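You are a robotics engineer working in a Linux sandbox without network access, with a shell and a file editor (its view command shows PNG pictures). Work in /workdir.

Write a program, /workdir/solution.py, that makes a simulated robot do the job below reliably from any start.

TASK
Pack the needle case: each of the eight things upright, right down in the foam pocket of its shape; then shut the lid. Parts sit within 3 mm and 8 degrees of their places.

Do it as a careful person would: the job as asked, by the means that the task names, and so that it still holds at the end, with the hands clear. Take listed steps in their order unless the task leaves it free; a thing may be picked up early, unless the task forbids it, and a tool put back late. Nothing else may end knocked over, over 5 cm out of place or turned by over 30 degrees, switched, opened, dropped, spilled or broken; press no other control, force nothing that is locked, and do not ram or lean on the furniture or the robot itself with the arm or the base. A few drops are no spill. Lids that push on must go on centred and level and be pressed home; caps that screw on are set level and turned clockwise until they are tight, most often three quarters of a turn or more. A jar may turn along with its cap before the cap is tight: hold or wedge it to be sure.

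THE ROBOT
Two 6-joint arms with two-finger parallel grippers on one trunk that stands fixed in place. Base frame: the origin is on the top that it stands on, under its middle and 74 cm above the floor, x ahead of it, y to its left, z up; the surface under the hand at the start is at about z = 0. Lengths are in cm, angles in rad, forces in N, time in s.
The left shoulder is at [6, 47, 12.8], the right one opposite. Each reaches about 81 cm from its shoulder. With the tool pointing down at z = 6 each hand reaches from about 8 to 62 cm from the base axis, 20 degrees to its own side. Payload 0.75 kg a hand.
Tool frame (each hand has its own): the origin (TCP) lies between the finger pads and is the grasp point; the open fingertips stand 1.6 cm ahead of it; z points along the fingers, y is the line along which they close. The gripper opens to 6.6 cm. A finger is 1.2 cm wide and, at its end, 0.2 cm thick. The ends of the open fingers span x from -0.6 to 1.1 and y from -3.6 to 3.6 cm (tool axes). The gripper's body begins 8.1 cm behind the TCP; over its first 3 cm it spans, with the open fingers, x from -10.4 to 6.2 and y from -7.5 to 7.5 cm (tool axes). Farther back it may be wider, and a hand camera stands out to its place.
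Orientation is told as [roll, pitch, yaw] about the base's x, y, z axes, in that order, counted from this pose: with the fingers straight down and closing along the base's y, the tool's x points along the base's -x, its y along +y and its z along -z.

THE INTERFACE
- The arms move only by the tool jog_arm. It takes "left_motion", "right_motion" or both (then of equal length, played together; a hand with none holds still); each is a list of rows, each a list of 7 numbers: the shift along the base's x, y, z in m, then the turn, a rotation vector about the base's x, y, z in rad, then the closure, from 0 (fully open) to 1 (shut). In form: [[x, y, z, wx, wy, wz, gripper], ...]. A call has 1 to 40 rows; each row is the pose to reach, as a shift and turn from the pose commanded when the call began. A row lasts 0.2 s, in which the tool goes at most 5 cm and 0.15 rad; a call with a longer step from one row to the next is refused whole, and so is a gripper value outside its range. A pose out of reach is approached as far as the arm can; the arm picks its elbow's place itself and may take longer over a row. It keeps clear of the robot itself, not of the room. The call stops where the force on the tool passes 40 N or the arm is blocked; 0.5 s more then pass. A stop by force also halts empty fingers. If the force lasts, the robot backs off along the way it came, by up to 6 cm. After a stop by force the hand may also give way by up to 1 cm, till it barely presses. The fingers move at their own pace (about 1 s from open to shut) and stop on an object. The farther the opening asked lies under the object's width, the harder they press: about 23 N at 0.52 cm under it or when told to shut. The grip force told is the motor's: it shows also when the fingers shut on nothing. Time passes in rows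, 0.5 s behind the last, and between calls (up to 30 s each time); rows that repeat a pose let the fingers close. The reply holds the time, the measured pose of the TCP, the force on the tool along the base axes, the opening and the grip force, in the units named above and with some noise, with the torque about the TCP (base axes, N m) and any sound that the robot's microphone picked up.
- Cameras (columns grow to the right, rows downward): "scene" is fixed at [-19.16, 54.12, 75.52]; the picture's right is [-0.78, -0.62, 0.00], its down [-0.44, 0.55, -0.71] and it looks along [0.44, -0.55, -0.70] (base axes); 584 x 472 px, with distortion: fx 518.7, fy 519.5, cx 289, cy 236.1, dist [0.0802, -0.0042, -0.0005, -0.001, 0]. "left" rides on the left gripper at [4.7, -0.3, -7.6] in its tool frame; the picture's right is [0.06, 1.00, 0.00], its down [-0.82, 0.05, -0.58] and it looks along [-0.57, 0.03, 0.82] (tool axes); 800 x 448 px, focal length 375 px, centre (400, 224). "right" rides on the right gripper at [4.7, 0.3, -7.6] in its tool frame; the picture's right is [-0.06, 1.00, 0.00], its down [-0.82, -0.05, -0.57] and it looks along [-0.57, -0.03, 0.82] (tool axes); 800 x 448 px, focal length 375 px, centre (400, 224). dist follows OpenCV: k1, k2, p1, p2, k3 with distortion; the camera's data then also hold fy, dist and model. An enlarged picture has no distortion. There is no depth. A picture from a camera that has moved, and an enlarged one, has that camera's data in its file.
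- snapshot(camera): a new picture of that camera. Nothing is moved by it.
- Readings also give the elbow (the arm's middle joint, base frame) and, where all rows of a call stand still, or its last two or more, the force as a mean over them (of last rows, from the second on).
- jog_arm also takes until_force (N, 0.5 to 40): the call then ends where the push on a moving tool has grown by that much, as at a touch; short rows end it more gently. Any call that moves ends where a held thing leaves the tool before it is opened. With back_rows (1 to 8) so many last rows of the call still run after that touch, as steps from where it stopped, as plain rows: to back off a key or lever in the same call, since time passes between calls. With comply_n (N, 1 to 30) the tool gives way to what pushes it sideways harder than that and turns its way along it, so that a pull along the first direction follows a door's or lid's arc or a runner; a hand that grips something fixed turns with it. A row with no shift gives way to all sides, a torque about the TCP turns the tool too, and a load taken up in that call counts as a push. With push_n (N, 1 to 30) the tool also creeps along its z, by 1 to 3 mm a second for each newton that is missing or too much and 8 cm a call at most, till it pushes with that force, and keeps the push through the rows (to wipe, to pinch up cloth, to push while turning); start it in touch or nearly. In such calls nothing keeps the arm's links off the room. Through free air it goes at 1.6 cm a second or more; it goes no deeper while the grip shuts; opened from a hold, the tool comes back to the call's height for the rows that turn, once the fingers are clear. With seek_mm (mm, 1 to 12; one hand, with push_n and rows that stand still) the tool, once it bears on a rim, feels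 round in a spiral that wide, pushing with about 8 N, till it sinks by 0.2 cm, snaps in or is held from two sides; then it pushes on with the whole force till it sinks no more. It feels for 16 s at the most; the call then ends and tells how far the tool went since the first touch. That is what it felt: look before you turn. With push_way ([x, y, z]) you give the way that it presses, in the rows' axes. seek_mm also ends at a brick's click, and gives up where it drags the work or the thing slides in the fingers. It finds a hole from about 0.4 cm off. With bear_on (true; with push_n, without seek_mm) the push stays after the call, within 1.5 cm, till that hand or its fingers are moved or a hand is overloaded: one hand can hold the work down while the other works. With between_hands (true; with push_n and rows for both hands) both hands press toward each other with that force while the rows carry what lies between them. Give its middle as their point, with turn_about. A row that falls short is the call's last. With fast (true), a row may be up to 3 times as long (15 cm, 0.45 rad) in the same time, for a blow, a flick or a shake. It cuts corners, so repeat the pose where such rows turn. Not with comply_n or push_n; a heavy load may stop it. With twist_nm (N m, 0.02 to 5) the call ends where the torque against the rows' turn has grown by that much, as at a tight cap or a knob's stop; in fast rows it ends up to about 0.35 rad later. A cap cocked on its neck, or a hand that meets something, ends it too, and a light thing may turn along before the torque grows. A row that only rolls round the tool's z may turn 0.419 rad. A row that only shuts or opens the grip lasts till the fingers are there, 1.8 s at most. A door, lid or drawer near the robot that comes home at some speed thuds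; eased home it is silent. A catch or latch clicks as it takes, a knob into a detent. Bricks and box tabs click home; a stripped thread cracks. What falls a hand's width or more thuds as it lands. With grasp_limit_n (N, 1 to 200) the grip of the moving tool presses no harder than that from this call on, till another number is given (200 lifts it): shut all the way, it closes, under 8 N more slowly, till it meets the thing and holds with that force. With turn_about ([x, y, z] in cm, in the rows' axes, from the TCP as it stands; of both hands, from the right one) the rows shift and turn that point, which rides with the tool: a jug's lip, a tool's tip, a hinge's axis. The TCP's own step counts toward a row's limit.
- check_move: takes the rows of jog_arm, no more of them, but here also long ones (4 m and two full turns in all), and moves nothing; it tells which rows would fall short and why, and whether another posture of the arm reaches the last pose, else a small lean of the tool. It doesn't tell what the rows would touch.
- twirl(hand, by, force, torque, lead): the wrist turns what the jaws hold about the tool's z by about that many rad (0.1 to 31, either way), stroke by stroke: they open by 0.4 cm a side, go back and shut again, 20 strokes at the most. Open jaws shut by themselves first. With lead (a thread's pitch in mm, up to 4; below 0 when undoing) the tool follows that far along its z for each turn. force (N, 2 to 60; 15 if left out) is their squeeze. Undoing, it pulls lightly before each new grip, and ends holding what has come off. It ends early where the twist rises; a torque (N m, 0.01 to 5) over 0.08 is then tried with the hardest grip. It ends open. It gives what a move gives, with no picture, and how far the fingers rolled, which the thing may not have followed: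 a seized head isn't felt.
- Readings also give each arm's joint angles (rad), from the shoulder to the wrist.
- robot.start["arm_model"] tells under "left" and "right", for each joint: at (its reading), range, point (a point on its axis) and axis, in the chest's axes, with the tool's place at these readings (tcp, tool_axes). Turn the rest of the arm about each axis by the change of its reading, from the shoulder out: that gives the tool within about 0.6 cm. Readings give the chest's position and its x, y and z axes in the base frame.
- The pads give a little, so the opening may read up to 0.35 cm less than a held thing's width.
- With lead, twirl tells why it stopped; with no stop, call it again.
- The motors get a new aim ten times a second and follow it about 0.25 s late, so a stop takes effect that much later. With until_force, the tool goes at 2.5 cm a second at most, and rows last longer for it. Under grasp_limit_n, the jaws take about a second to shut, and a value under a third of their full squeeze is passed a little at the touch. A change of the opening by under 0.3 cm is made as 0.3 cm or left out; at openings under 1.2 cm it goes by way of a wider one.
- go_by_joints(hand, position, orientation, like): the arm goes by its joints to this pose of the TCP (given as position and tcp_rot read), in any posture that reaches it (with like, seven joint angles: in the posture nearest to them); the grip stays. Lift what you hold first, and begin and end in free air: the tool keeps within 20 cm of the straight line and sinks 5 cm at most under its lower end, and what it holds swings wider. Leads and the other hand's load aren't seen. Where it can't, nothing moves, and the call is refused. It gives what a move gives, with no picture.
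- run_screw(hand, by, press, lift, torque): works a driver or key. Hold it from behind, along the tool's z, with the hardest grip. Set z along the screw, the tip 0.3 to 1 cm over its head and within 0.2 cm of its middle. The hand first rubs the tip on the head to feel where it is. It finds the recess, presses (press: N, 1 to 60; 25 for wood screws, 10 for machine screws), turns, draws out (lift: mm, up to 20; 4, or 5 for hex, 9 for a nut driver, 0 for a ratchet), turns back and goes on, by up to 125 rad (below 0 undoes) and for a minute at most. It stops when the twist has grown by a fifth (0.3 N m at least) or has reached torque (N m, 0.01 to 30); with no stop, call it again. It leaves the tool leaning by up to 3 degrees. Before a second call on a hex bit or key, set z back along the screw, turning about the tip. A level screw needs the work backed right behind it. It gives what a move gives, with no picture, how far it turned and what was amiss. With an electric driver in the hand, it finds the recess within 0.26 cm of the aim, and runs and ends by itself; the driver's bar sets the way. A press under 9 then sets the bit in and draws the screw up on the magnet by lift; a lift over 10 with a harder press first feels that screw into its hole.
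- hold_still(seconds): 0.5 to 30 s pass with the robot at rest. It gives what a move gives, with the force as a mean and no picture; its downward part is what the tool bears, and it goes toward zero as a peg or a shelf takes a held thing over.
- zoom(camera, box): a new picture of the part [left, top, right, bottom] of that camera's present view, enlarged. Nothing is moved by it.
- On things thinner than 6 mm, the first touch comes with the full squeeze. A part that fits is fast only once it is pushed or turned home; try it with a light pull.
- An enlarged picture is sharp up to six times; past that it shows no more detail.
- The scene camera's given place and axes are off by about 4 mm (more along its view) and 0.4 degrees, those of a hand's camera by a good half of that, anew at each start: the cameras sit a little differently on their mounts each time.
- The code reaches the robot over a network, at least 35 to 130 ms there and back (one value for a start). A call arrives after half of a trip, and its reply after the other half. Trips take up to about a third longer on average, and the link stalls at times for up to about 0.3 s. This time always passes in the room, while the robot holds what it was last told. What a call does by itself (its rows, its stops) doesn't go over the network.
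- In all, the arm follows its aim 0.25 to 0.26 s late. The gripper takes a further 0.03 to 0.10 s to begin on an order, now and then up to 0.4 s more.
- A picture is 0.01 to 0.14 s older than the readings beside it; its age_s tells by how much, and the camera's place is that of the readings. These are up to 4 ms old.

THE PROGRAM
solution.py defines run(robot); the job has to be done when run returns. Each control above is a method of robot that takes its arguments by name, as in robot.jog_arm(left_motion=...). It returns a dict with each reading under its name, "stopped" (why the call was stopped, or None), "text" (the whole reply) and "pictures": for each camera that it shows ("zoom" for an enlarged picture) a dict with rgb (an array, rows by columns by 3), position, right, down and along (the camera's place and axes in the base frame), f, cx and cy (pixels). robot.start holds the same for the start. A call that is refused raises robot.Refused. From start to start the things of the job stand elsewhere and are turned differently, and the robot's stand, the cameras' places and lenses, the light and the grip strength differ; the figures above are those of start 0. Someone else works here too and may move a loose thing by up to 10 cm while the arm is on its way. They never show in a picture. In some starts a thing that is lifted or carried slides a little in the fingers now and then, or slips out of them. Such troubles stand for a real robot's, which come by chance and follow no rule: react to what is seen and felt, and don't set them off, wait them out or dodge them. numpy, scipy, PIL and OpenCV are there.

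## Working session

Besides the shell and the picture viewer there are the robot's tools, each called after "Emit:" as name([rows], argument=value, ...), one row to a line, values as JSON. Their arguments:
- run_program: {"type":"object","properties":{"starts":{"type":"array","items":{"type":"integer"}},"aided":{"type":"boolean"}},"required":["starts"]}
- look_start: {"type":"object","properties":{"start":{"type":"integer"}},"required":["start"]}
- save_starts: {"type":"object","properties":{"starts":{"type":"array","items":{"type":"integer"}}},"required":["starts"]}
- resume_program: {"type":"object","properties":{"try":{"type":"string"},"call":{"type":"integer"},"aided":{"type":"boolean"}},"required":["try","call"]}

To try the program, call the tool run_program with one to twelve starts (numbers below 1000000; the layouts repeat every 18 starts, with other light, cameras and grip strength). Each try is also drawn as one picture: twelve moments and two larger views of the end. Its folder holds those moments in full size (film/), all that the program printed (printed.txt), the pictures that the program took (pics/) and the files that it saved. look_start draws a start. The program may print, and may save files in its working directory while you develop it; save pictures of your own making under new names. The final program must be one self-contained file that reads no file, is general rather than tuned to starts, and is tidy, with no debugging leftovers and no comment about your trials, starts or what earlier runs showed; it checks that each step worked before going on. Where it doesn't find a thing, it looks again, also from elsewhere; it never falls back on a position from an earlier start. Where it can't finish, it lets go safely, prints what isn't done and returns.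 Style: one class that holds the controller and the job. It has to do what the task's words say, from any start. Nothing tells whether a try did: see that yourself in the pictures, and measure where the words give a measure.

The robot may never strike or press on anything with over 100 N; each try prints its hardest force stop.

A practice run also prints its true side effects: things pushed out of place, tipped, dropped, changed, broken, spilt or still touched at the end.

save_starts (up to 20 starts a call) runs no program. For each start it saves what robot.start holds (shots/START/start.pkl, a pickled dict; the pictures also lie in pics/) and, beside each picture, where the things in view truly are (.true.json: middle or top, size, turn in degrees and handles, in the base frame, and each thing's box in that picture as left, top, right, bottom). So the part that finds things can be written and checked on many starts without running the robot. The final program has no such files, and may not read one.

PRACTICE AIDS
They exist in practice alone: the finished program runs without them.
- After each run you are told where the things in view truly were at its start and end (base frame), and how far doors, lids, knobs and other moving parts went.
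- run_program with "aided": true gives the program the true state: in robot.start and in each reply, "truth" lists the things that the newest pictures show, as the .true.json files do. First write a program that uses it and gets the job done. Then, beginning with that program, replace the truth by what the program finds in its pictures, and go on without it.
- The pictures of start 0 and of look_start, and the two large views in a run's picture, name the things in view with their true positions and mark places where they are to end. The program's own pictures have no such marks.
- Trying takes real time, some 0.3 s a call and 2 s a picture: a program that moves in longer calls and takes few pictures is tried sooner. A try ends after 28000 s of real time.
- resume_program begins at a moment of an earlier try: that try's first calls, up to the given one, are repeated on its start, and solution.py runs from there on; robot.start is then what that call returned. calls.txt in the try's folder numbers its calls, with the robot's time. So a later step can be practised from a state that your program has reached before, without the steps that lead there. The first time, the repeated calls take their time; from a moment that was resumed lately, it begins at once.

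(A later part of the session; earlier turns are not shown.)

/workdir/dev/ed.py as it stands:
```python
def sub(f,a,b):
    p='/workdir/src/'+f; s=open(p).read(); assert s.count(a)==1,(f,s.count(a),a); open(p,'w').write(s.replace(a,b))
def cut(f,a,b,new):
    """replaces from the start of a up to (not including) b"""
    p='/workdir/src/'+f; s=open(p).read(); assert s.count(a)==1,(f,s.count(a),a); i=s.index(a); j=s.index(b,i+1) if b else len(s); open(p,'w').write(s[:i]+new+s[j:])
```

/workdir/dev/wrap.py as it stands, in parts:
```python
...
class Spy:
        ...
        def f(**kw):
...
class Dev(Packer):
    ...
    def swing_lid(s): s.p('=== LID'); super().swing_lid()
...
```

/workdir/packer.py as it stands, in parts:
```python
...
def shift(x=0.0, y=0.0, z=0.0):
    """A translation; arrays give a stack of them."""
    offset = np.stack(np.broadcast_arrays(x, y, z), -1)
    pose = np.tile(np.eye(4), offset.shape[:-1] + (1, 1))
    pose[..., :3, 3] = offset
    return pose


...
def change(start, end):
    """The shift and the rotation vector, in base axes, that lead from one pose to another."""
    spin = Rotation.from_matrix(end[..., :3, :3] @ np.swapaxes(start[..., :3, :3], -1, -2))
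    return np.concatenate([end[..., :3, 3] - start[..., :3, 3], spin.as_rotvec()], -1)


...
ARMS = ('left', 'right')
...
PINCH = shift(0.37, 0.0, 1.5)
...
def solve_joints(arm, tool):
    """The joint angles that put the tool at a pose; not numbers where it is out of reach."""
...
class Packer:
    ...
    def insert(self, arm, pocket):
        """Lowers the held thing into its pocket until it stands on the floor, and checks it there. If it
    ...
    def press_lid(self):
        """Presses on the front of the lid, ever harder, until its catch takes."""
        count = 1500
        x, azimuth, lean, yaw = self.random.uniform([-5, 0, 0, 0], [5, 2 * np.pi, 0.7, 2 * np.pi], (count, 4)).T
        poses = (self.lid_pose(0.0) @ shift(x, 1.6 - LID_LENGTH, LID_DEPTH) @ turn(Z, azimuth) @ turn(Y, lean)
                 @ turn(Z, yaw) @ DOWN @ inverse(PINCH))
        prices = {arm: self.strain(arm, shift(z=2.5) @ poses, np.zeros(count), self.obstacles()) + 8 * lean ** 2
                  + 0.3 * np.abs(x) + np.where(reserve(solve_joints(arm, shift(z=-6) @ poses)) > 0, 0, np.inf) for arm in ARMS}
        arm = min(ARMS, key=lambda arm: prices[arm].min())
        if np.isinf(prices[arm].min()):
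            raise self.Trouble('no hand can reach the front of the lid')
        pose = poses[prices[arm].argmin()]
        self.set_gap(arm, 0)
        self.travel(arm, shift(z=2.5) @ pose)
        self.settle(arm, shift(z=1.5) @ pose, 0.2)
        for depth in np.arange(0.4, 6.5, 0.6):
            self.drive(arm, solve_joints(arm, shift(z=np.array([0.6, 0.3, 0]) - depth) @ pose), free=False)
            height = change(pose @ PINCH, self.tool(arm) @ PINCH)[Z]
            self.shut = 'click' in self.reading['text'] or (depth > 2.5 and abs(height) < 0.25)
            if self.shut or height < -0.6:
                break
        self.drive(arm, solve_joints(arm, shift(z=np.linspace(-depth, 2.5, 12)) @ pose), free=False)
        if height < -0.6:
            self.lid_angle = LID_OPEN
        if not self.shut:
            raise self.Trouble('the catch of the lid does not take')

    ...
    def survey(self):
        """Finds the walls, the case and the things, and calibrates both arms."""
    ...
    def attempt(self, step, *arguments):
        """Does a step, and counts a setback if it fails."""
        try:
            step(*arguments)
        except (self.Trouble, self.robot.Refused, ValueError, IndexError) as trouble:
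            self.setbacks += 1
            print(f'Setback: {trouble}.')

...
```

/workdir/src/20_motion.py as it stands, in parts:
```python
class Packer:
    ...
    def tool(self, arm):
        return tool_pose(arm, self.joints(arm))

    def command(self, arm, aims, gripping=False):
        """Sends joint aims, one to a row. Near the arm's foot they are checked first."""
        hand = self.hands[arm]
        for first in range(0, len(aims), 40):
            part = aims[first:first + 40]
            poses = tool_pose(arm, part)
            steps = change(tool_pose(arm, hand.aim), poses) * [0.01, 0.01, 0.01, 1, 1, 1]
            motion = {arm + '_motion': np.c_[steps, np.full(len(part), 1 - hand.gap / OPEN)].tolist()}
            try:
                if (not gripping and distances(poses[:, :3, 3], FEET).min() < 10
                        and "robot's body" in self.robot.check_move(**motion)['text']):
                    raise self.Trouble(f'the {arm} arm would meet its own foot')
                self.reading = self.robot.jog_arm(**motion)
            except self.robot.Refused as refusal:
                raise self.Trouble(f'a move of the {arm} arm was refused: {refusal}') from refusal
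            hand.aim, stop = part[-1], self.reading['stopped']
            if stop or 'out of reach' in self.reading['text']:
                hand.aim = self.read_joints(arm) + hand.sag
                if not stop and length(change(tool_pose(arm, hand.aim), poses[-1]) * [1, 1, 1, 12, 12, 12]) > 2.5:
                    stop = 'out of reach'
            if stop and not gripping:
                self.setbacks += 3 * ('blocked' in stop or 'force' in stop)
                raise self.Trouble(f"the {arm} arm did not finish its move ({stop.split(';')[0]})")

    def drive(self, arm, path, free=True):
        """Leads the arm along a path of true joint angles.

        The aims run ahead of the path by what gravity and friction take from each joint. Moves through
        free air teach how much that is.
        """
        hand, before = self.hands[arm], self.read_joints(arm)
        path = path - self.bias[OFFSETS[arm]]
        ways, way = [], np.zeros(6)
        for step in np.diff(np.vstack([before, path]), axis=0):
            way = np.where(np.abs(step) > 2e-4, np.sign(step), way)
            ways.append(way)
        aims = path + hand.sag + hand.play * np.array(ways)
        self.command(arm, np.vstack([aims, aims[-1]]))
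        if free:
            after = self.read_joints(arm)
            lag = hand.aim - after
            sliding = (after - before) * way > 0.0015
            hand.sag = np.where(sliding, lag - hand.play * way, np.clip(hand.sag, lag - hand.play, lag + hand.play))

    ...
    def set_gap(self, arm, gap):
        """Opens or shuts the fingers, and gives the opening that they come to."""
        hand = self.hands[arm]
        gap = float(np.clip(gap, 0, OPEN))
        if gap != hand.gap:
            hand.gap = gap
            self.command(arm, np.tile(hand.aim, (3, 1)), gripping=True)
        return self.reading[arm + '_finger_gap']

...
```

```bash
cd /workdir && cat src/40_things.py src/50_plan.py
```

```text
    # ------------------------------------------------------------------------------------------ the things

    def silhouette(self, view, kind, pose):
        """The slabs of a thing from far to near: their points, their pixels and their colour.
        What lies below the foam's top is raised to it."""
        height = carry(inverse(pose), view.pose[:3, 3])[0, Z]
        floor = self.support(pose[:3, 3])
        slabs = []
        for points, colour in sorted(kind.slabs, key=lambda slab: -np.abs(slab[0][:, Z] - height).min()):
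            placed = carry(pose, points)
            if placed[:, Z].max() > floor:
                placed[:, Z] = np.maximum(placed[:, Z], floor - 0.2)
                slabs.append((points, pixels_of(view, placed), colour))
        return slabs

    def support(self, points):
        """The height of the surface under points."""
        local = carry(inverse(self.case_pose()), points).reshape(np.shape(points))
        return FOAM_Z * (self.case_known & (np.abs(local[..., :2]) < [CASE_X, CASE_Y]).all(-1))

    def telling(self, view, kind, but=None):
        """One where a thing's colour in a view can come neither from a packed thing nor from a pocket's floor.
        The yellow floors look like brass, and like any warm colour where they are overexposed."""
        usable, floors = np.ones(view.free.shape, np.float32), np.zeros(view.free.shape, np.uint8)
        for pocket in [pocket for pocket in self.pockets if self.case_known and pocket is not but]:
            seat = self.seated(pocket).pose
            if pocket.filled:
                for _, pixels, _ in self.silhouette(view, pocket.kind, seat):
                    paint(usable, pixels, 0)
            else:
                floor, outward = pocket_edge(pocket.kind)
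                paint(floors, pixels_of(view, carry(seat, floor + 0.3 * outward)), 1)
        usable[(floors > 0) & (view.glare[..., 0] | (kind is WEIGHT))] = 0
        return cv2.erode(usable, np.ones((5, 5)))

    def rate(self, view, kind, poses, reach, usable):
        """How well a thing covers its colours in a view at each pose, if it may shift across the view by
        `reach`. Gives the scores up to one, the shifts in pixels and the shares that can be seen."""
        shapes = [self.silhouette(view, kind, pose) for pose in poses]
        depth = carry(inverse(view.pose) @ poses[0], [0, 0, kind.half[Z]])[0, Z]
        cell, border = max(0.16 * view.focal / max(depth, 5), 0.7), int(reach / 0.16)
        outlines = [pixels for shape in shapes for _, pixels, _ in shape] or [view.centre]
        everything = np.clip(np.vstack(outlines), -150, 950)
        low = everything.min(0) - 6 * cell
        columns, rows = ((everything.max(0) - low) / cell + 7).astype(int)
        pixels = low + cell * grid(np.arange(-border, rows + border), np.arange(-border, columns + border))[:, ::-1]
        ahead = view.pose[:3, 3] + rays(view, pixels) * max(depth - length(kind.half), 1)
        pixels = pixels.reshape(rows + 2 * border, -1, 2)
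        usable = sample(usable, pixels) * self.shows(view, ahead, self.covers(view)).reshape(pixels.shape[:2])
        colours = sorted({colour for _, colour in kind.slabs if colour})
        shown = np.dstack([sample(colour_mask(view, colour), pixels) * usable for colour in colours])
        results = []
        for shape in shapes:
            drawn = np.zeros((rows, columns, len(colours)), np.float32)
            for _, outline, colour in shape:
                paint(drawn, (outline - low) / cell, [int(colour == other) for other in colours])
            whole = drawn.max(2)
            hit, seen, around = (cv2.matchTemplate(image, pattern, cv2.TM_CCORR) for image, pattern in (
                (shown, drawn), (usable, whole), (shown.max(2), cv2.dilate(whole, np.ones((11, 11))))))
            _, score, _, place = cv2.minMaxLoc(2 * hit / (0.9 * seen + around + 0.1 * whole.sum() + 1))
            results.append((score, cell * (np.array(place) - border), seen[place[::-1]] / (whole.sum() + 1)))
        return [np.array(column) for column in zip(*results)]

    def match_thing(self, view, kind, usable, pose, radius):
        """Finds a thing's outline and the borders of its colour near where they would lie at a pose."""
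        slabs, boxes = self.silhouette(view, kind, pose), self.covers(view)
        labels = np.zeros(view.free.shape, np.float32)
        for number, (_, pixels, _) in enumerate(slabs, 1):
            paint(labels, pixels, number)
        coloured = np.array([False] + [colour == kind.colour for _, _, colour in slabs])
        parts = [(np.zeros((0, 3)), np.zeros((0, 2)), np.zeros((0, 2)), np.zeros(0, bool))]
        for number, (points, pixels, _) in enumerate(slabs, 1):
            hull = cv2.convexHull(pixels.astype(np.float32), returnPoints=False).ravel()
            sides = pixels[np.roll(hull, -1)] - pixels[hull]
            ends = np.cumsum(length(sides))
            spots = np.linspace(0, ends[-1], int(np.clip(ends[-1] / 4, 12, 120)), endpoint=False)
            side = np.searchsorted(ends, spots, 'right')
            share = 1 - ((ends[side] - spots) / length(sides[side]))[:, None]
            points = points[hull[side]] * (1 - share) + points[np.roll(hull, -1)[side]] * share
            at = pixels_of(view, carry(pose, points))
            normals = sides[side][:, ::-1] * [1, -1] / length(sides[side])[:, None]
            inner, outer = np.round(sample(labels, np.round([at - 2 * normals, at + 2.5 * normals]))).astype(int)
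            keep = (inner == number) & (outer < number) & self.shows(view, carry(pose, points), boxes)
            border = coloured[inner] != coloured[outer]
            keep &= border | (outer == 0)
            parts.append((points[keep], at[keep], normals[keep] * (1 if coloured[number] else -1), border[keep]))
        points, pixels, normals, border = (np.concatenate(part) for part in zip(*parts))
        if not len(points):
            return pins(points, pixels)
        lines, offsets = profiles(view.image, pixels, normals, radius)
        inside, _ = profiles(colour_mask(view, kind.colour), pixels - 2.5 * normals, normals, radius)
        outside, _ = profiles(colour_mask(view, kind.colour) * usable, pixels + 3 * normals, normals, radius)
        preference = np.where(border[:, None], 0.15 + inside, 0.3) * (1.05 - outside) * np.exp(-(offsets / radius) ** 2)
        found, strength = peaks(length(lines[:, 4:] - lines[:, :-4]), preference[:, 2:-2], offsets[2:-2])
        good = strength > 2
        return points[good], (pixels + found[:, None] * normals)[good], normals[good], len(points)

    def fit_thing(self, views, kind, guesses, frame, spread, reach, pocket=None, tries=2, edges=0.15):
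        """The best fit of a thing in some views, from guesses that are each a pose and a handicap. It may
        differ from them by the spread, which is given as shifts and turns in a frame. Its merit is its
        colour score, and the share of its edges that fit, weighed by `edges`."""
        usable = {id(view): self.telling(view, kind, pocket) for view in views}
        poses, handicaps = (np.array(column) for column in zip(*guesses))
        ratings = {id(view): self.rate(view, kind, poses, reach, usable[id(view)]) for view in views}
        corners = (CORNERS + [0, 0, 1]) * kind.half
        scale = np.mean([view.focal / length(view.pose[:3, 3] - frame[:3, 3]) for view in views])
        fits = []
        for index in np.argsort(handicaps - np.mean([rating[0] for rating in ratings.values()], 0))[:tries]:
            def place(step):
                return frame @ nudge(step) @ inverse(frame) @ poses[index]

            def roughly(view, *_):
                return pins(corners, pixels_of(view, carry(poses[index], corners)) + ratings[id(view)][1][index])

            def finely(view, pose, radius):
                return self.match_thing(view, kind, usable[id(view)], pose, radius)

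            stages = [(20, roughly)] + [(max(3.0, size * scale), finely) for size in (0.3, 0.18, 0.1, 0.06)]
            step, _, fitting, sought = converge(views, place, np.diag(spread) ** 2, stages, max(1.2, 0.07 * scale))
            score, _, seen = (np.mean(column) for column in zip(*(
                self.rate(view, kind, [place(step)], 0, usable[id(view)]) for view in views)))
            share = fitting / (sought + 1)
            fits.append(Record(kind=kind, pose=place(step), score=score * (fitting >= 8), seen=seen, fitting=fitting,
                               share=share, merit=score + edges * share - handicaps[index], sure=True))
        return max(fits, key=lambda fit: fit.merit)

    def sightings(self, view):
        """The loose things that a view shows, the clearest first. They are looked for under patches of
        their colour and where they were before."""
        found = []
        for kind in KINDS:
            if all(pocket.filled for pocket in self.pockets if pocket.kind is kind):
                continue
            spots = self.patches(view, kind)
            for known in [middle(thing) for thing in self.loose if thing.kind is kind]:
                if self.shows(view, known, self.covers(view))[0] and all(length(known - spot) > 1 for spot in spots):
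                    spots.append(known)
            found += [self.fit_loose(view, kind, shift(*spot[:2], self.support(spot))) for spot in spots]
        things = []
        for thing in sorted(found, key=lambda thing: -thing.merit):
            clear = thing.score > 0.78 and thing.seen > 0.75 if thing.surplus else thing.score > 0.66
            if clear and not any(same_place(thing, other) for other in things):
                things.append(thing)
        return things

    def patches(self, view, kind):
        """Where the middles of things would be that account for the patches of a kind's colour in a view."""
        blobs = colour_mask(view, kind.colour) * self.telling(view, kind) * view.free
        blobs = cv2.morphologyEx(blobs, cv2.MORPH_CLOSE, np.ones((5, 5)))
        _, _, stats, centres = cv2.connectedComponentsWithStats(blobs.astype(np.uint8))
        spots, upset = [], kind.name in self.upset
        for area, way in zip(stats[1:, cv2.CC_STAT_AREA], rays(view, centres[1:])):
            for level in (0.0, FOAM_Z)[:1 + upset]:
                height = (kind.half[Z] + kind.half.min()) / 2 if upset else kind.half[Z]
                depth = (level + height - view.pose[Z, 3]) / min(way[Z], -0.01)
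                spot = view.pose[:3, 3] + depth * way
                if (area > 12 and 0.8 < area * (depth / view.focal) ** 2 < 60 and self.support(spot) == level
                        and -10 < spot[X] < 75 and abs(spot[Y]) < 60):
                    spots.append(spot)
        return spots

    def fit_loose(self, view, kind, place):
        """The best fit of a thing near a place on the table or on the foam. It is sure if it lies as it
        was known to lie, and surplus if all of its kind are thought to be elsewhere."""
        known = next((thing for thing in self.loose
                      if thing.kind is kind and length((middle(thing) - place[:3, 3])[:2]) < 3.0), None)
        expected = np.eye(4) if known is None else known.pose
        guesses = [shift(*place[:2, 3] - middle(known)[:2]) @ known.pose] if known else []
        if not (known and known.sure and place[Z, 3]):
            guesses += [place @ pose for pose in lying_poses(kind)]
        handicap = 0.04 + 0.7 * length(view.pose[:3, 3] - place[:3, 3]) / view.focal
        spread = [3, 3, 0.04, 0.004, 0.004, 0.2] if place[Z, 3] == 0 else [0.5, 0.5, 0.1, 0.03, 0.03, 0.1]
        fit = self.fit_thing([view], kind, [(pose, handicap * (not lies_alike(kind, pose, expected)))
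                                            for pose in guesses], place, spread, 2.2)
        fit.sure = lies_alike(kind, fit.pose, expected) and (known.sure if known else kind.name not in self.upset)
        fit.surplus = not known and self.missing(kind) <= 0
        fit.merit -= 0.12 * fit.surplus
        return fit

    def observe(self, view, wanted=None):
        """Updates the list of loose things from a view, and gives those that it shows. A glimpse doesn't
        replace a better sighting, except of the wanted thing."""
        things, kept = self.sightings(view), []
        for old in self.loose:
            again = [new for new in things if same_place(new, old)]
            if again and again[0].seen < min(0.6, old.seen) and old is not wanted:
                things = [new for new in things if new is not again[0]]
                kept.append(old)
            elif not again:
                (score,), _, (seen,) = self.rate(view, old.kind, [old.pose], 1.5, self.telling(view, old.kind))
                strayed = any(new.surplus and new.kind is old.kind and length(middle(new) - middle(old)) < 13
                              for new in things)
                if score > 0.4 or not (strayed or (seen > 0.7 and view.camera != 'scene')):
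                    kept.append(old)
        self.loose = []
        for thing in [new for new in things if not new.surplus] + kept + [new for new in things if new.surplus]:
            if self.missing(thing.kind) > 0:
                self.loose.append(thing)
        return [new for new in things if any(new is thing for thing in self.loose)]

    def look_at(self, thing, earlier=()):
        """Takes an enlarged picture of a thing at a slant, from another side than some earlier views."""
        targets, options = carry(thing.pose, (0.7 * CORNERS * [1, 1, 0.3] + [0, 0, 1.8]) * thing.kind.half), []
        for arm in ARMS:
            poses, seen = self.viewpoints(arm, targets, 15, 26, self.thing_boxes(thing))
            ways = (poses @ self.hands[arm].mount)[:, :3, 3] - middle(thing)
            ways /= length(ways)[:, None]
            others = [view.pose[:3, 3] - middle(thing) for view in earlier] + [np.array([0, 0, 1.0])]
            merits = seen.mean(1) ** 2 * np.min([length(ways - way / length(way)) for way in others], 0)
            merits *= 1 + 0.3 * any(view.camera == arm for view in earlier[-1:])
            options.append((merits.max(initial=0), arm, poses, merits))
        view = self.visit(*max(options, key=lambda option: option[0])[1:])
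        self.watch_case(view)
        return self.look_closer(view, thing, 2.0)

    def examine(self, thing):
        """Looks from three sides how a thing lies that may have fallen over: as supposed, on one of its
        sides, or leaning on something. It stays in doubt if it isn't where the views were aimed."""
        kind, views = thing.kind, []
        for _ in range(3):
            views.append(self.look_at(thing, views))
        self.loose, self.lost_near = [other for other in self.loose if other is not thing], middle(thing)
        centre, down = shift(*middle(thing)), shift(z=-kind.half[Z])
        place = shift(*centre[:2, 3], self.support(centre[:3, 3]))
        fits = [self.fit_thing(views, kind, [(place @ pose, 0) for pose in lying_poses(kind)], place,
                               [3, 3, 0.04, 0.004, 0.004, 0.2], 2.5, tries=8)]
        supposed = [thing.pose, fits[0].pose] + [
            shift(z=rise) @ self.seated(pocket).pose for pocket in self.pockets for rise in (0, 0.7)
            if pocket.kind is kind and not pocket.filled and same_place(self.seated(pocket), thing)]
        spins = np.pad(Rotation.random(400, self.random).as_rotvec(), ((0, 0), (3, 0)))
        for poses, handicap in ((supposed, 0.025), (centre @ nudge(spins) @ down, 0.04)):
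            for _ in range(2):
                fits.append(self.fit_thing(views, kind, [(pose, handicap) for pose in poses], centre,
                                           [3, 3, 3, 0.4, 0.4, 0.4], 2.5, tries=8))
                poses = [fits[-1].pose]
        fit = max(fits, key=lambda fit: fit.merit - 0.15 * self.sinking(fit))
        if fit.score < 0.66:
            raise self.Trouble(f'the {kind.name} is not where it was')
        over = fit.pose @ shift(z=kind.half[Z]) @ turn(Y, np.pi) @ down
        if kind is DRIVE and self.lettering(views, over) > self.lettering(views, fit.pose):
            fit.pose = over
        fit.sure = length(middle(fit) - middle(thing)) < 2.5
        self.loose.append(fit)

    def sinking(self, thing):
        """By how much more than can be measured a thing would reach into the table or the foam."""
        points = carry(thing.pose, np.vstack([points for points, _ in thing.kind.slabs]))
        depths = self.support(points) - points[:, Z]
        for pocket in self.pockets:
            local = carry(inverse(self.seated(pocket).pose), points)
            depths = np.minimum(depths, np.maximum(-pocket_margin(pocket.kind, local), -local[:, Z]))
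        return max(depths.max() - 0.25, 0)

    def lettering(self, views, pose):
        """How much contrast the views show on the upper halves of the drive's faces, which bear its label."""
        total = 0.0
        for view in views:
            eye = carry(inverse(pose), view.pose[:3, 3])[0]
            points = carry(pose, grid(np.linspace(-1.8, 1.8, 37), [np.sign(eye[Y]) * 0.8], np.linspace(2.7, 3.8, 8)))
            red = np.log(sample(view.image[..., 0], pixels_of(view, points).reshape(37, 8, 2)) + 10)
            seen = self.shows(view, points, self.covers(view)).reshape(red.shape)
            total += np.sum(np.abs(np.diff(red, axis=0)) * seen[1:]) * max(abs(eye[Y]) / length(eye) - 0.2, 0)
        return total

    def missing(self, kind):
        """How many things of a kind are not accounted for."""
        wanted = sum(pocket.kind is kind and not pocket.filled for pocket in self.pockets)
        return wanted - sum(thing.kind is kind for thing in self.loose)

    def search(self, around=None):
        """Looks over the table, first near a place if one is given, until no thing is missing.
        A thing that was dropped may also have fallen into its pocket."""
        spots = grid(np.arange(-2, 68, 3), np.arange(-51, 52, 3), [1.5])
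        spots[:, Z] += self.support(spots)
        spots = spots[distances(spots, self.room_boxes() + self.lid_boxes(self.lid_angle)) > 1]
        worth = np.full(len(spots), 1.0)
        if around is not None:
            worth += 300 * np.exp(-length(spots[:, :2] - around[:2]) ** 2 / 100)
        for attempt in range(16):
            if not any(self.missing(kind) for kind in KINDS):
                return
            if attempt == 3:
                for pocket in self.pockets:
                    if not pocket.filled and self.missing(pocket.kind) and pocket.kind.name in self.upset:
                        pocket.filled = self.inspect(pocket)
                continue
            if attempt % 5 == 2:
                for arm in ARMS:
                    self.park(arm)
                self.observe(self.look('scene'))
                continue
            options = []
            for arm in ARMS:
                for spot in spots[self.random.choice(len(spots), 4, p=worth / worth.sum())]:
                    near = length(spots - spot) < 22
                    poses, seen = self.viewpoints(arm, spots[near], 24, 42)
                    gains = seen @ worth[near] * (1 + (self.tool(arm)[Z, 3] < 22))
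                    options.append((gains.max(initial=0), arm, poses, gains))
            view = self.visit(*max(options, key=lambda option: option[0])[1:])
            self.watch_case(view)
            self.observe(view)
            worth[self.shows(view, spots, self.covers(view)) & (length(spots - view.pose[:3, 3]) < 55)] *= 0.03

    # ------------------------------------------------------------------------------------------ choosing grips

    def holds(self, arm, thing, grips, taking, but=None, leeway=0.0):
        """For each grip, the lowest price of taking or leaving a thing with it, the tool's pose and the gap.

        To take a thing, the fingers may stand askew to it; it then turns as they close.
        """
        skews = np.array([0, -0.25, 0.25, -0.5, 0.5][:5 if taking and thing.kind.turns != ROUND else 1])
        spun = moved(thing.pose @ shift(z=thing.kind.half[Z]), np.outer(skews, [0, 0, 0, 0, 0, 1]))
        stands = (spun @ shift(z=-thing.kind.half[Z]))[:, None] @ alike(thing.kind)
        poses = stands.reshape(-1, 1, 4, 4) @ np.array([grip.pose for grip in grips])
        skews, widths = np.repeat(np.abs(skews), thing.kind.turns)[:, None], np.array([grip.width for grip in grips])
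        gaps = np.minimum(widths + (TAKING_ROOM if taking else LEAVING_ROOM) + 4 * skews, OPEN)
        lean = np.arccos(np.clip(-poses[..., Z, Z], -1, 1))
        sight = poses[..., :2, :3] @ (self.hands[arm].mount - PINCH)[:3, 3] / 10
        end_on = np.exp(-(length(sight) / 0.3) ** 2)
        prices = 3 * lean ** 2 + 1.5 * end_on + 14 * skews + 0.3 * length(poses[..., :3, X] - self.tool(arm)[:3, X])
        prices[(lean > 1.2 + leeway) | (np.abs(poses[..., Z, Y]) > 0.35) | (widths + 5 * skews > 6)] = np.inf
        for stage in (poses, self.before(poses)):
            good = np.isfinite(prices)
            prices[good] += self.strain(arm, stage[good], gaps[good], self.obstacles(but), leeway)
        best = prices.argmin(0), np.arange(len(grips))
        return prices[best] + [grip.price / 2 for grip in grips], poses[best], gaps[best]

    def before(self, poses):
        """From where the hand comes to tool poses: over the case from above, elsewhere along its fingers."""
        over_case = self.support((poses @ PINCH)[..., :3, 3]) > 0
        return np.where(over_case[..., None, None], HOVER @ poses, poses @ BACK)

    def plan(self, thing, pocket):
        """The best next move of a thing toward a pocket: into it, or to a place on the table from which it
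        can be gripped better. Its price is infinite if there is none."""
        kind, seat = thing.kind, self.seated(pocket)
        takes = {arm: self.holds(arm, thing, kind.grips, True, thing)[0]
                 + pocket.failures * self.random.uniform(0, 1.5, len(kind.grips)) for arm in ARMS}
        gives = {arm: self.holds(arm, seat, kind.grips, False, thing)[0] for arm in ARMS}
        best = min((Record(price=(takes[arm] + gives[arm]).min(), arm=arm, thing=thing, pocket=pocket, goal=seat, direct=True,
                           grip=kind.grips[(takes[arm] + gives[arm]).argmin()]) for arm in ARMS),
                   key=lambda move: move.price)
        ideal = 9 + sum(min(prices.min() for prices in ends.values()) for ends in (takes, gives))
        if best.price <= ideal:
            return best

        def link(ends, stop, taking):
            """The lowest price, with arm and grip, for a move between one of the ends and the stop."""
            options = [(np.inf, None, None)]
            for arm, prices in ends.items():
                chosen = [index for index in np.argsort(prices)[:40] if np.isfinite(prices[index])]
                if chosen:
                    totals = prices[chosen] + self.holds(arm, stop, [kind.grips[i] for i in chosen], taking, thing)[0]
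                    options.append((totals.min(), arm, kind.grips[chosen[totals.argmin()]]))
            return min(options, key=lambda option: option[0])

        ways = resting(kind)
        steps_now = max(ways, key=lambda way: np.abs(way[0][Z, :2]) @ np.abs(thing.pose[Z, :2])
                        + way[0][Z, Z] * thing.pose[Z, Z])[1]
        ways = [way for way in ways if steps_now - 1 <= way[1] <= steps_now]
        for count, place in enumerate(self.free_places(thing, 200)):
            lying, steps = ways[count % len(ways)]
            stop = Record(kind=kind, pose=place @ lying)
            first, arm, grip = link(takes, stop, False)
            if first + 6 < best.price:
                handy = min(length(place[:2, 3] - [32, side * 27]) for side in SIDE.values())
                price = 6 + first + min(link(gives, stop, True)[0], 30 * (steps + 1) + handy / 2 if steps_now else np.inf)
                if price < best.price:
                    best = Record(price=price, arm=arm, thing=thing, pocket=pocket, goal=stop, direct=False, grip=grip)
            if best.price < ideal + 0.1 * count:
                break
        return best

    def free_places(self, thing, count):
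        """Poses on the table, turned at random, where there is room for a thing."""
        spots = self.random.uniform([12, -42, 3], [54, 42, 3], (6 * count, 3))
        spots = spots[distances(spots, self.obstacles(thing)[1:]) > length(thing.kind.half) + 3][:count]
        return shift(spots[:, X], spots[:, Y]) @ turn(Z, self.random.uniform(0, 2 * np.pi, len(spots)))

    def is_open(self, pocket, thing):
        """Whether no loose thing but this one lies in or across a pocket."""
        edge = pocket_edge(pocket.kind)[0]
        mouth = carry(self.seated(pocket).pose, np.vstack([edge, edge / 2]) + [0, 0, FOAM_Z + 0.5 - pocket.seat[Z, 3]])
        return distances(mouth, [thing_box(other) for other in self.loose if other is not thing]).min() > 0

    def next_move(self):
        """The move to make next. Things that lie about in the case come first, then the pockets that are
        hard to reach. Pockets that gave trouble more than once come later."""
        def rank(pocket, thing):
            place = self.seated(pocket).pose[:2, 3]
            reach = min(length(place - [SHOULDER_X, side * SHOULDER_Y]) for side in SIDE.values())
            if self.support(middle(thing)):
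                return pocket.failures // 2 - 2, 0.0
            return pocket.failures // 2, -reach

        pairs = [(pocket, thing) for pocket in self.pockets for thing in self.loose
                 if thing.kind is pocket.kind and not pocket.filled and self.is_open(pocket, thing)]
        for turn_rank in sorted({rank(*pair) for pair in pairs}):
            move = min((self.plan(thing, pocket) for pocket, thing in pairs if rank(pocket, thing) == turn_rank),
                       key=lambda move: move.price)
            if np.isfinite(move.price):
                return move
        self.setbacks += 3
        raise self.Trouble('no thing can be taken to its pocket')
```

```bash
cd /workdir && cat dev/ed.py dev/build.sh && python3 - <<'E'
import sys; sys.path.insert(0,'dev')
from ed import *
sub('20_motion.py','''    def command(self, arm, aims, gripping=False):
        """Sends joint aims, one to a row. Near the arm's foot they are checked first."""''','''    def command(self, arm, aims, may_stop=False):
        """Sends joint aims, one to a row. Near the arm's foot they are checked first."""''')
sub('20_motion.py','if (not gripping and distances','if (not may_stop and distances')
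sub('20_motion.py','''            if stop and not gripping:''','''            if stop and not may_stop:''')
sub('20_motion.py','gripping=True','may_stop=True')
sub('20_motion.py','def drive(self, arm, path, free=True):','def drive(self, arm, path, free=True, may_stop=False):')
sub('20_motion.py','self.command(arm, np.vstack([aims, aims[-1]]))','self.command(arm, np.vstack([aims, aims[-1]]), may_stop)')
cut('70_lid.py','        for depth in np.arange(0.4, 6.5, 0.6):','        if height < -0.6:\n            self.lid_angle','''        for depth in np.arange(0.4, 8.0, 0.6):
            path = solve_joints(arm, shift(z=np.array([0.6, 0.3, 0]) - depth) @ pose)
            self.drive(arm, path, free=False, may_stop=True)
            height = change(pose @ PINCH, self.tool(arm) @ PINCH)[Z]
            self.shut = 'click' in self.reading['text'] or (depth > 2.5 and abs(height) < 0.25)
            if self.shut or height < -0.6 or self.reading['stopped']:
                break
        lowest = height if self.reading['stopped'] else -depth
        self.drive(arm, solve_joints(arm, shift(z=np.linspace(lowest, 2.5, 12)) @ pose), free=False)
''')
E
bash dev/build.sh; sed -n '/def press_lid/,/def shut_lid/p' packer.py
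```

```text
def sub(f,a,b):
    p='/workdir/src/'+f; s=open(p).read(); assert s.count(a)==1,(f,s.count(a),a); open(p,'w').write(s.replace(a,b))
def cut(f,a,b,new):
    """replaces from the start of a up to (not including) b"""
    p='/workdir/src/'+f; s=open(p).read(); assert s.count(a)==1,(f,s.count(a),a); i=s.index(a); j=s.index(b,i+1) if b else len(s); open(p,'w').write(s[:i]+new+s[j:])
#!/bin/bash
cd /workdir; cat src/*.py > packer.py; python3 -c "import packer"
    def press_lid(self):
        """Presses on the front of the lid, ever harder, until its catch takes."""
        count = 1500
        x, azimuth, lean, yaw = self.random.uniform([-5, 0, 0, 0], [5, 2 * np.pi, 0.7, 2 * np.pi], (count, 4)).T
        poses = (self.lid_pose(0.0) @ shift(x, 1.6 - LID_LENGTH, LID_DEPTH) @ turn(Z, azimuth) @ turn(Y, lean)
                 @ turn(Z, yaw) @ DOWN @ inverse(PINCH))
        prices = {arm: self.strain(arm, shift(z=2.5) @ poses, np.zeros(count), self.obstacles()) + 8 * lean ** 2
                  + 0.3 * np.abs(x) + np.where(reserve(solve_joints(arm, shift(z=-6) @ poses)) > 0, 0, np.inf) for arm in ARMS}
        arm = min(ARMS, key=lambda arm: prices[arm].min())
        if np.isinf(prices[arm].min()):
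            raise self.Trouble('no hand can reach the front of the lid')
        pose = poses[prices[arm].argmin()]
        self.set_gap(arm, 0)
        self.travel(arm, shift(z=2.5) @ pose)
        self.settle(arm, shift(z=1.5) @ pose, 0.2)
        for depth in np.arange(0.4, 8.0, 0.6):
            path = solve_joints(arm, shift(z=np.array([0.6, 0.3, 0]) - depth) @ pose)
            self.drive(arm, path, free=False, may_stop=True)
            height = change(pose @ PINCH, self.tool(arm) @ PINCH)[Z]
            self.shut = 'click' in self.reading['text'] or (depth > 2.5 and abs(height) < 0.25)
            if self.shut or height < -0.6 or self.reading['stopped']:
                break
        lowest = height if self.reading['stopped'] else -depth
        self.drive(arm, solve_joints(arm, shift(z=np.linspace(lowest, 2.5, 12)) @ pose), free=False)
        if height < -0.6:
            self.lid_angle = LID_OPEN
        if not self.shut:
            raise self.Trouble('the catch of the lid does not take')

    def shut_lid(self):
```

```bash
cd /workdir && python3 - <<'E'
import sys; sys.path.insert(0,'dev')
from ed import *
sub('70_lid.py','shift(z=-6) @ poses','shift(z=-8) @ poses')
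E
bash dev/build.sh
cat > dev/lid.py <<'E'
import sys; sys.path.insert(0,'/workdir/dev')
from wrap import *
class L(Dev):
    pics=False; rec=None
    def search(s,*a): pass
    def calibrate(s,arm,count): super().calibrate(arm,4)
    def drive(s,arm,path,free=True,may_stop=False):
        super().drive(arm,path,free,may_stop)
        if may_stop:
            h=(s.tool(arm)@PINCH)[2,3]; f=s.reading[arm+'_ft_force']
            s.rec.append('%.0f/%.2f%s%s'%(f[2],h,'C' if 'click' in s.reading['text'] else '','STOP' if s.reading['stopped'] else ''))
def run(robot):
    d=L(robot); d.rec=[]
    d.survey(); d.swing_lid()
    for i in range(3):
        d.attempt(d.press_lid); d.rec.append('|')
        if d.shut: break
    for arm in ARMS: d.attempt(d.free_hand,arm); d.attempt(d.park,arm)
    print('LID',d.shut,*d.rec)
E
cp dev/lid.py solution.py
```

```text
(no output)
```

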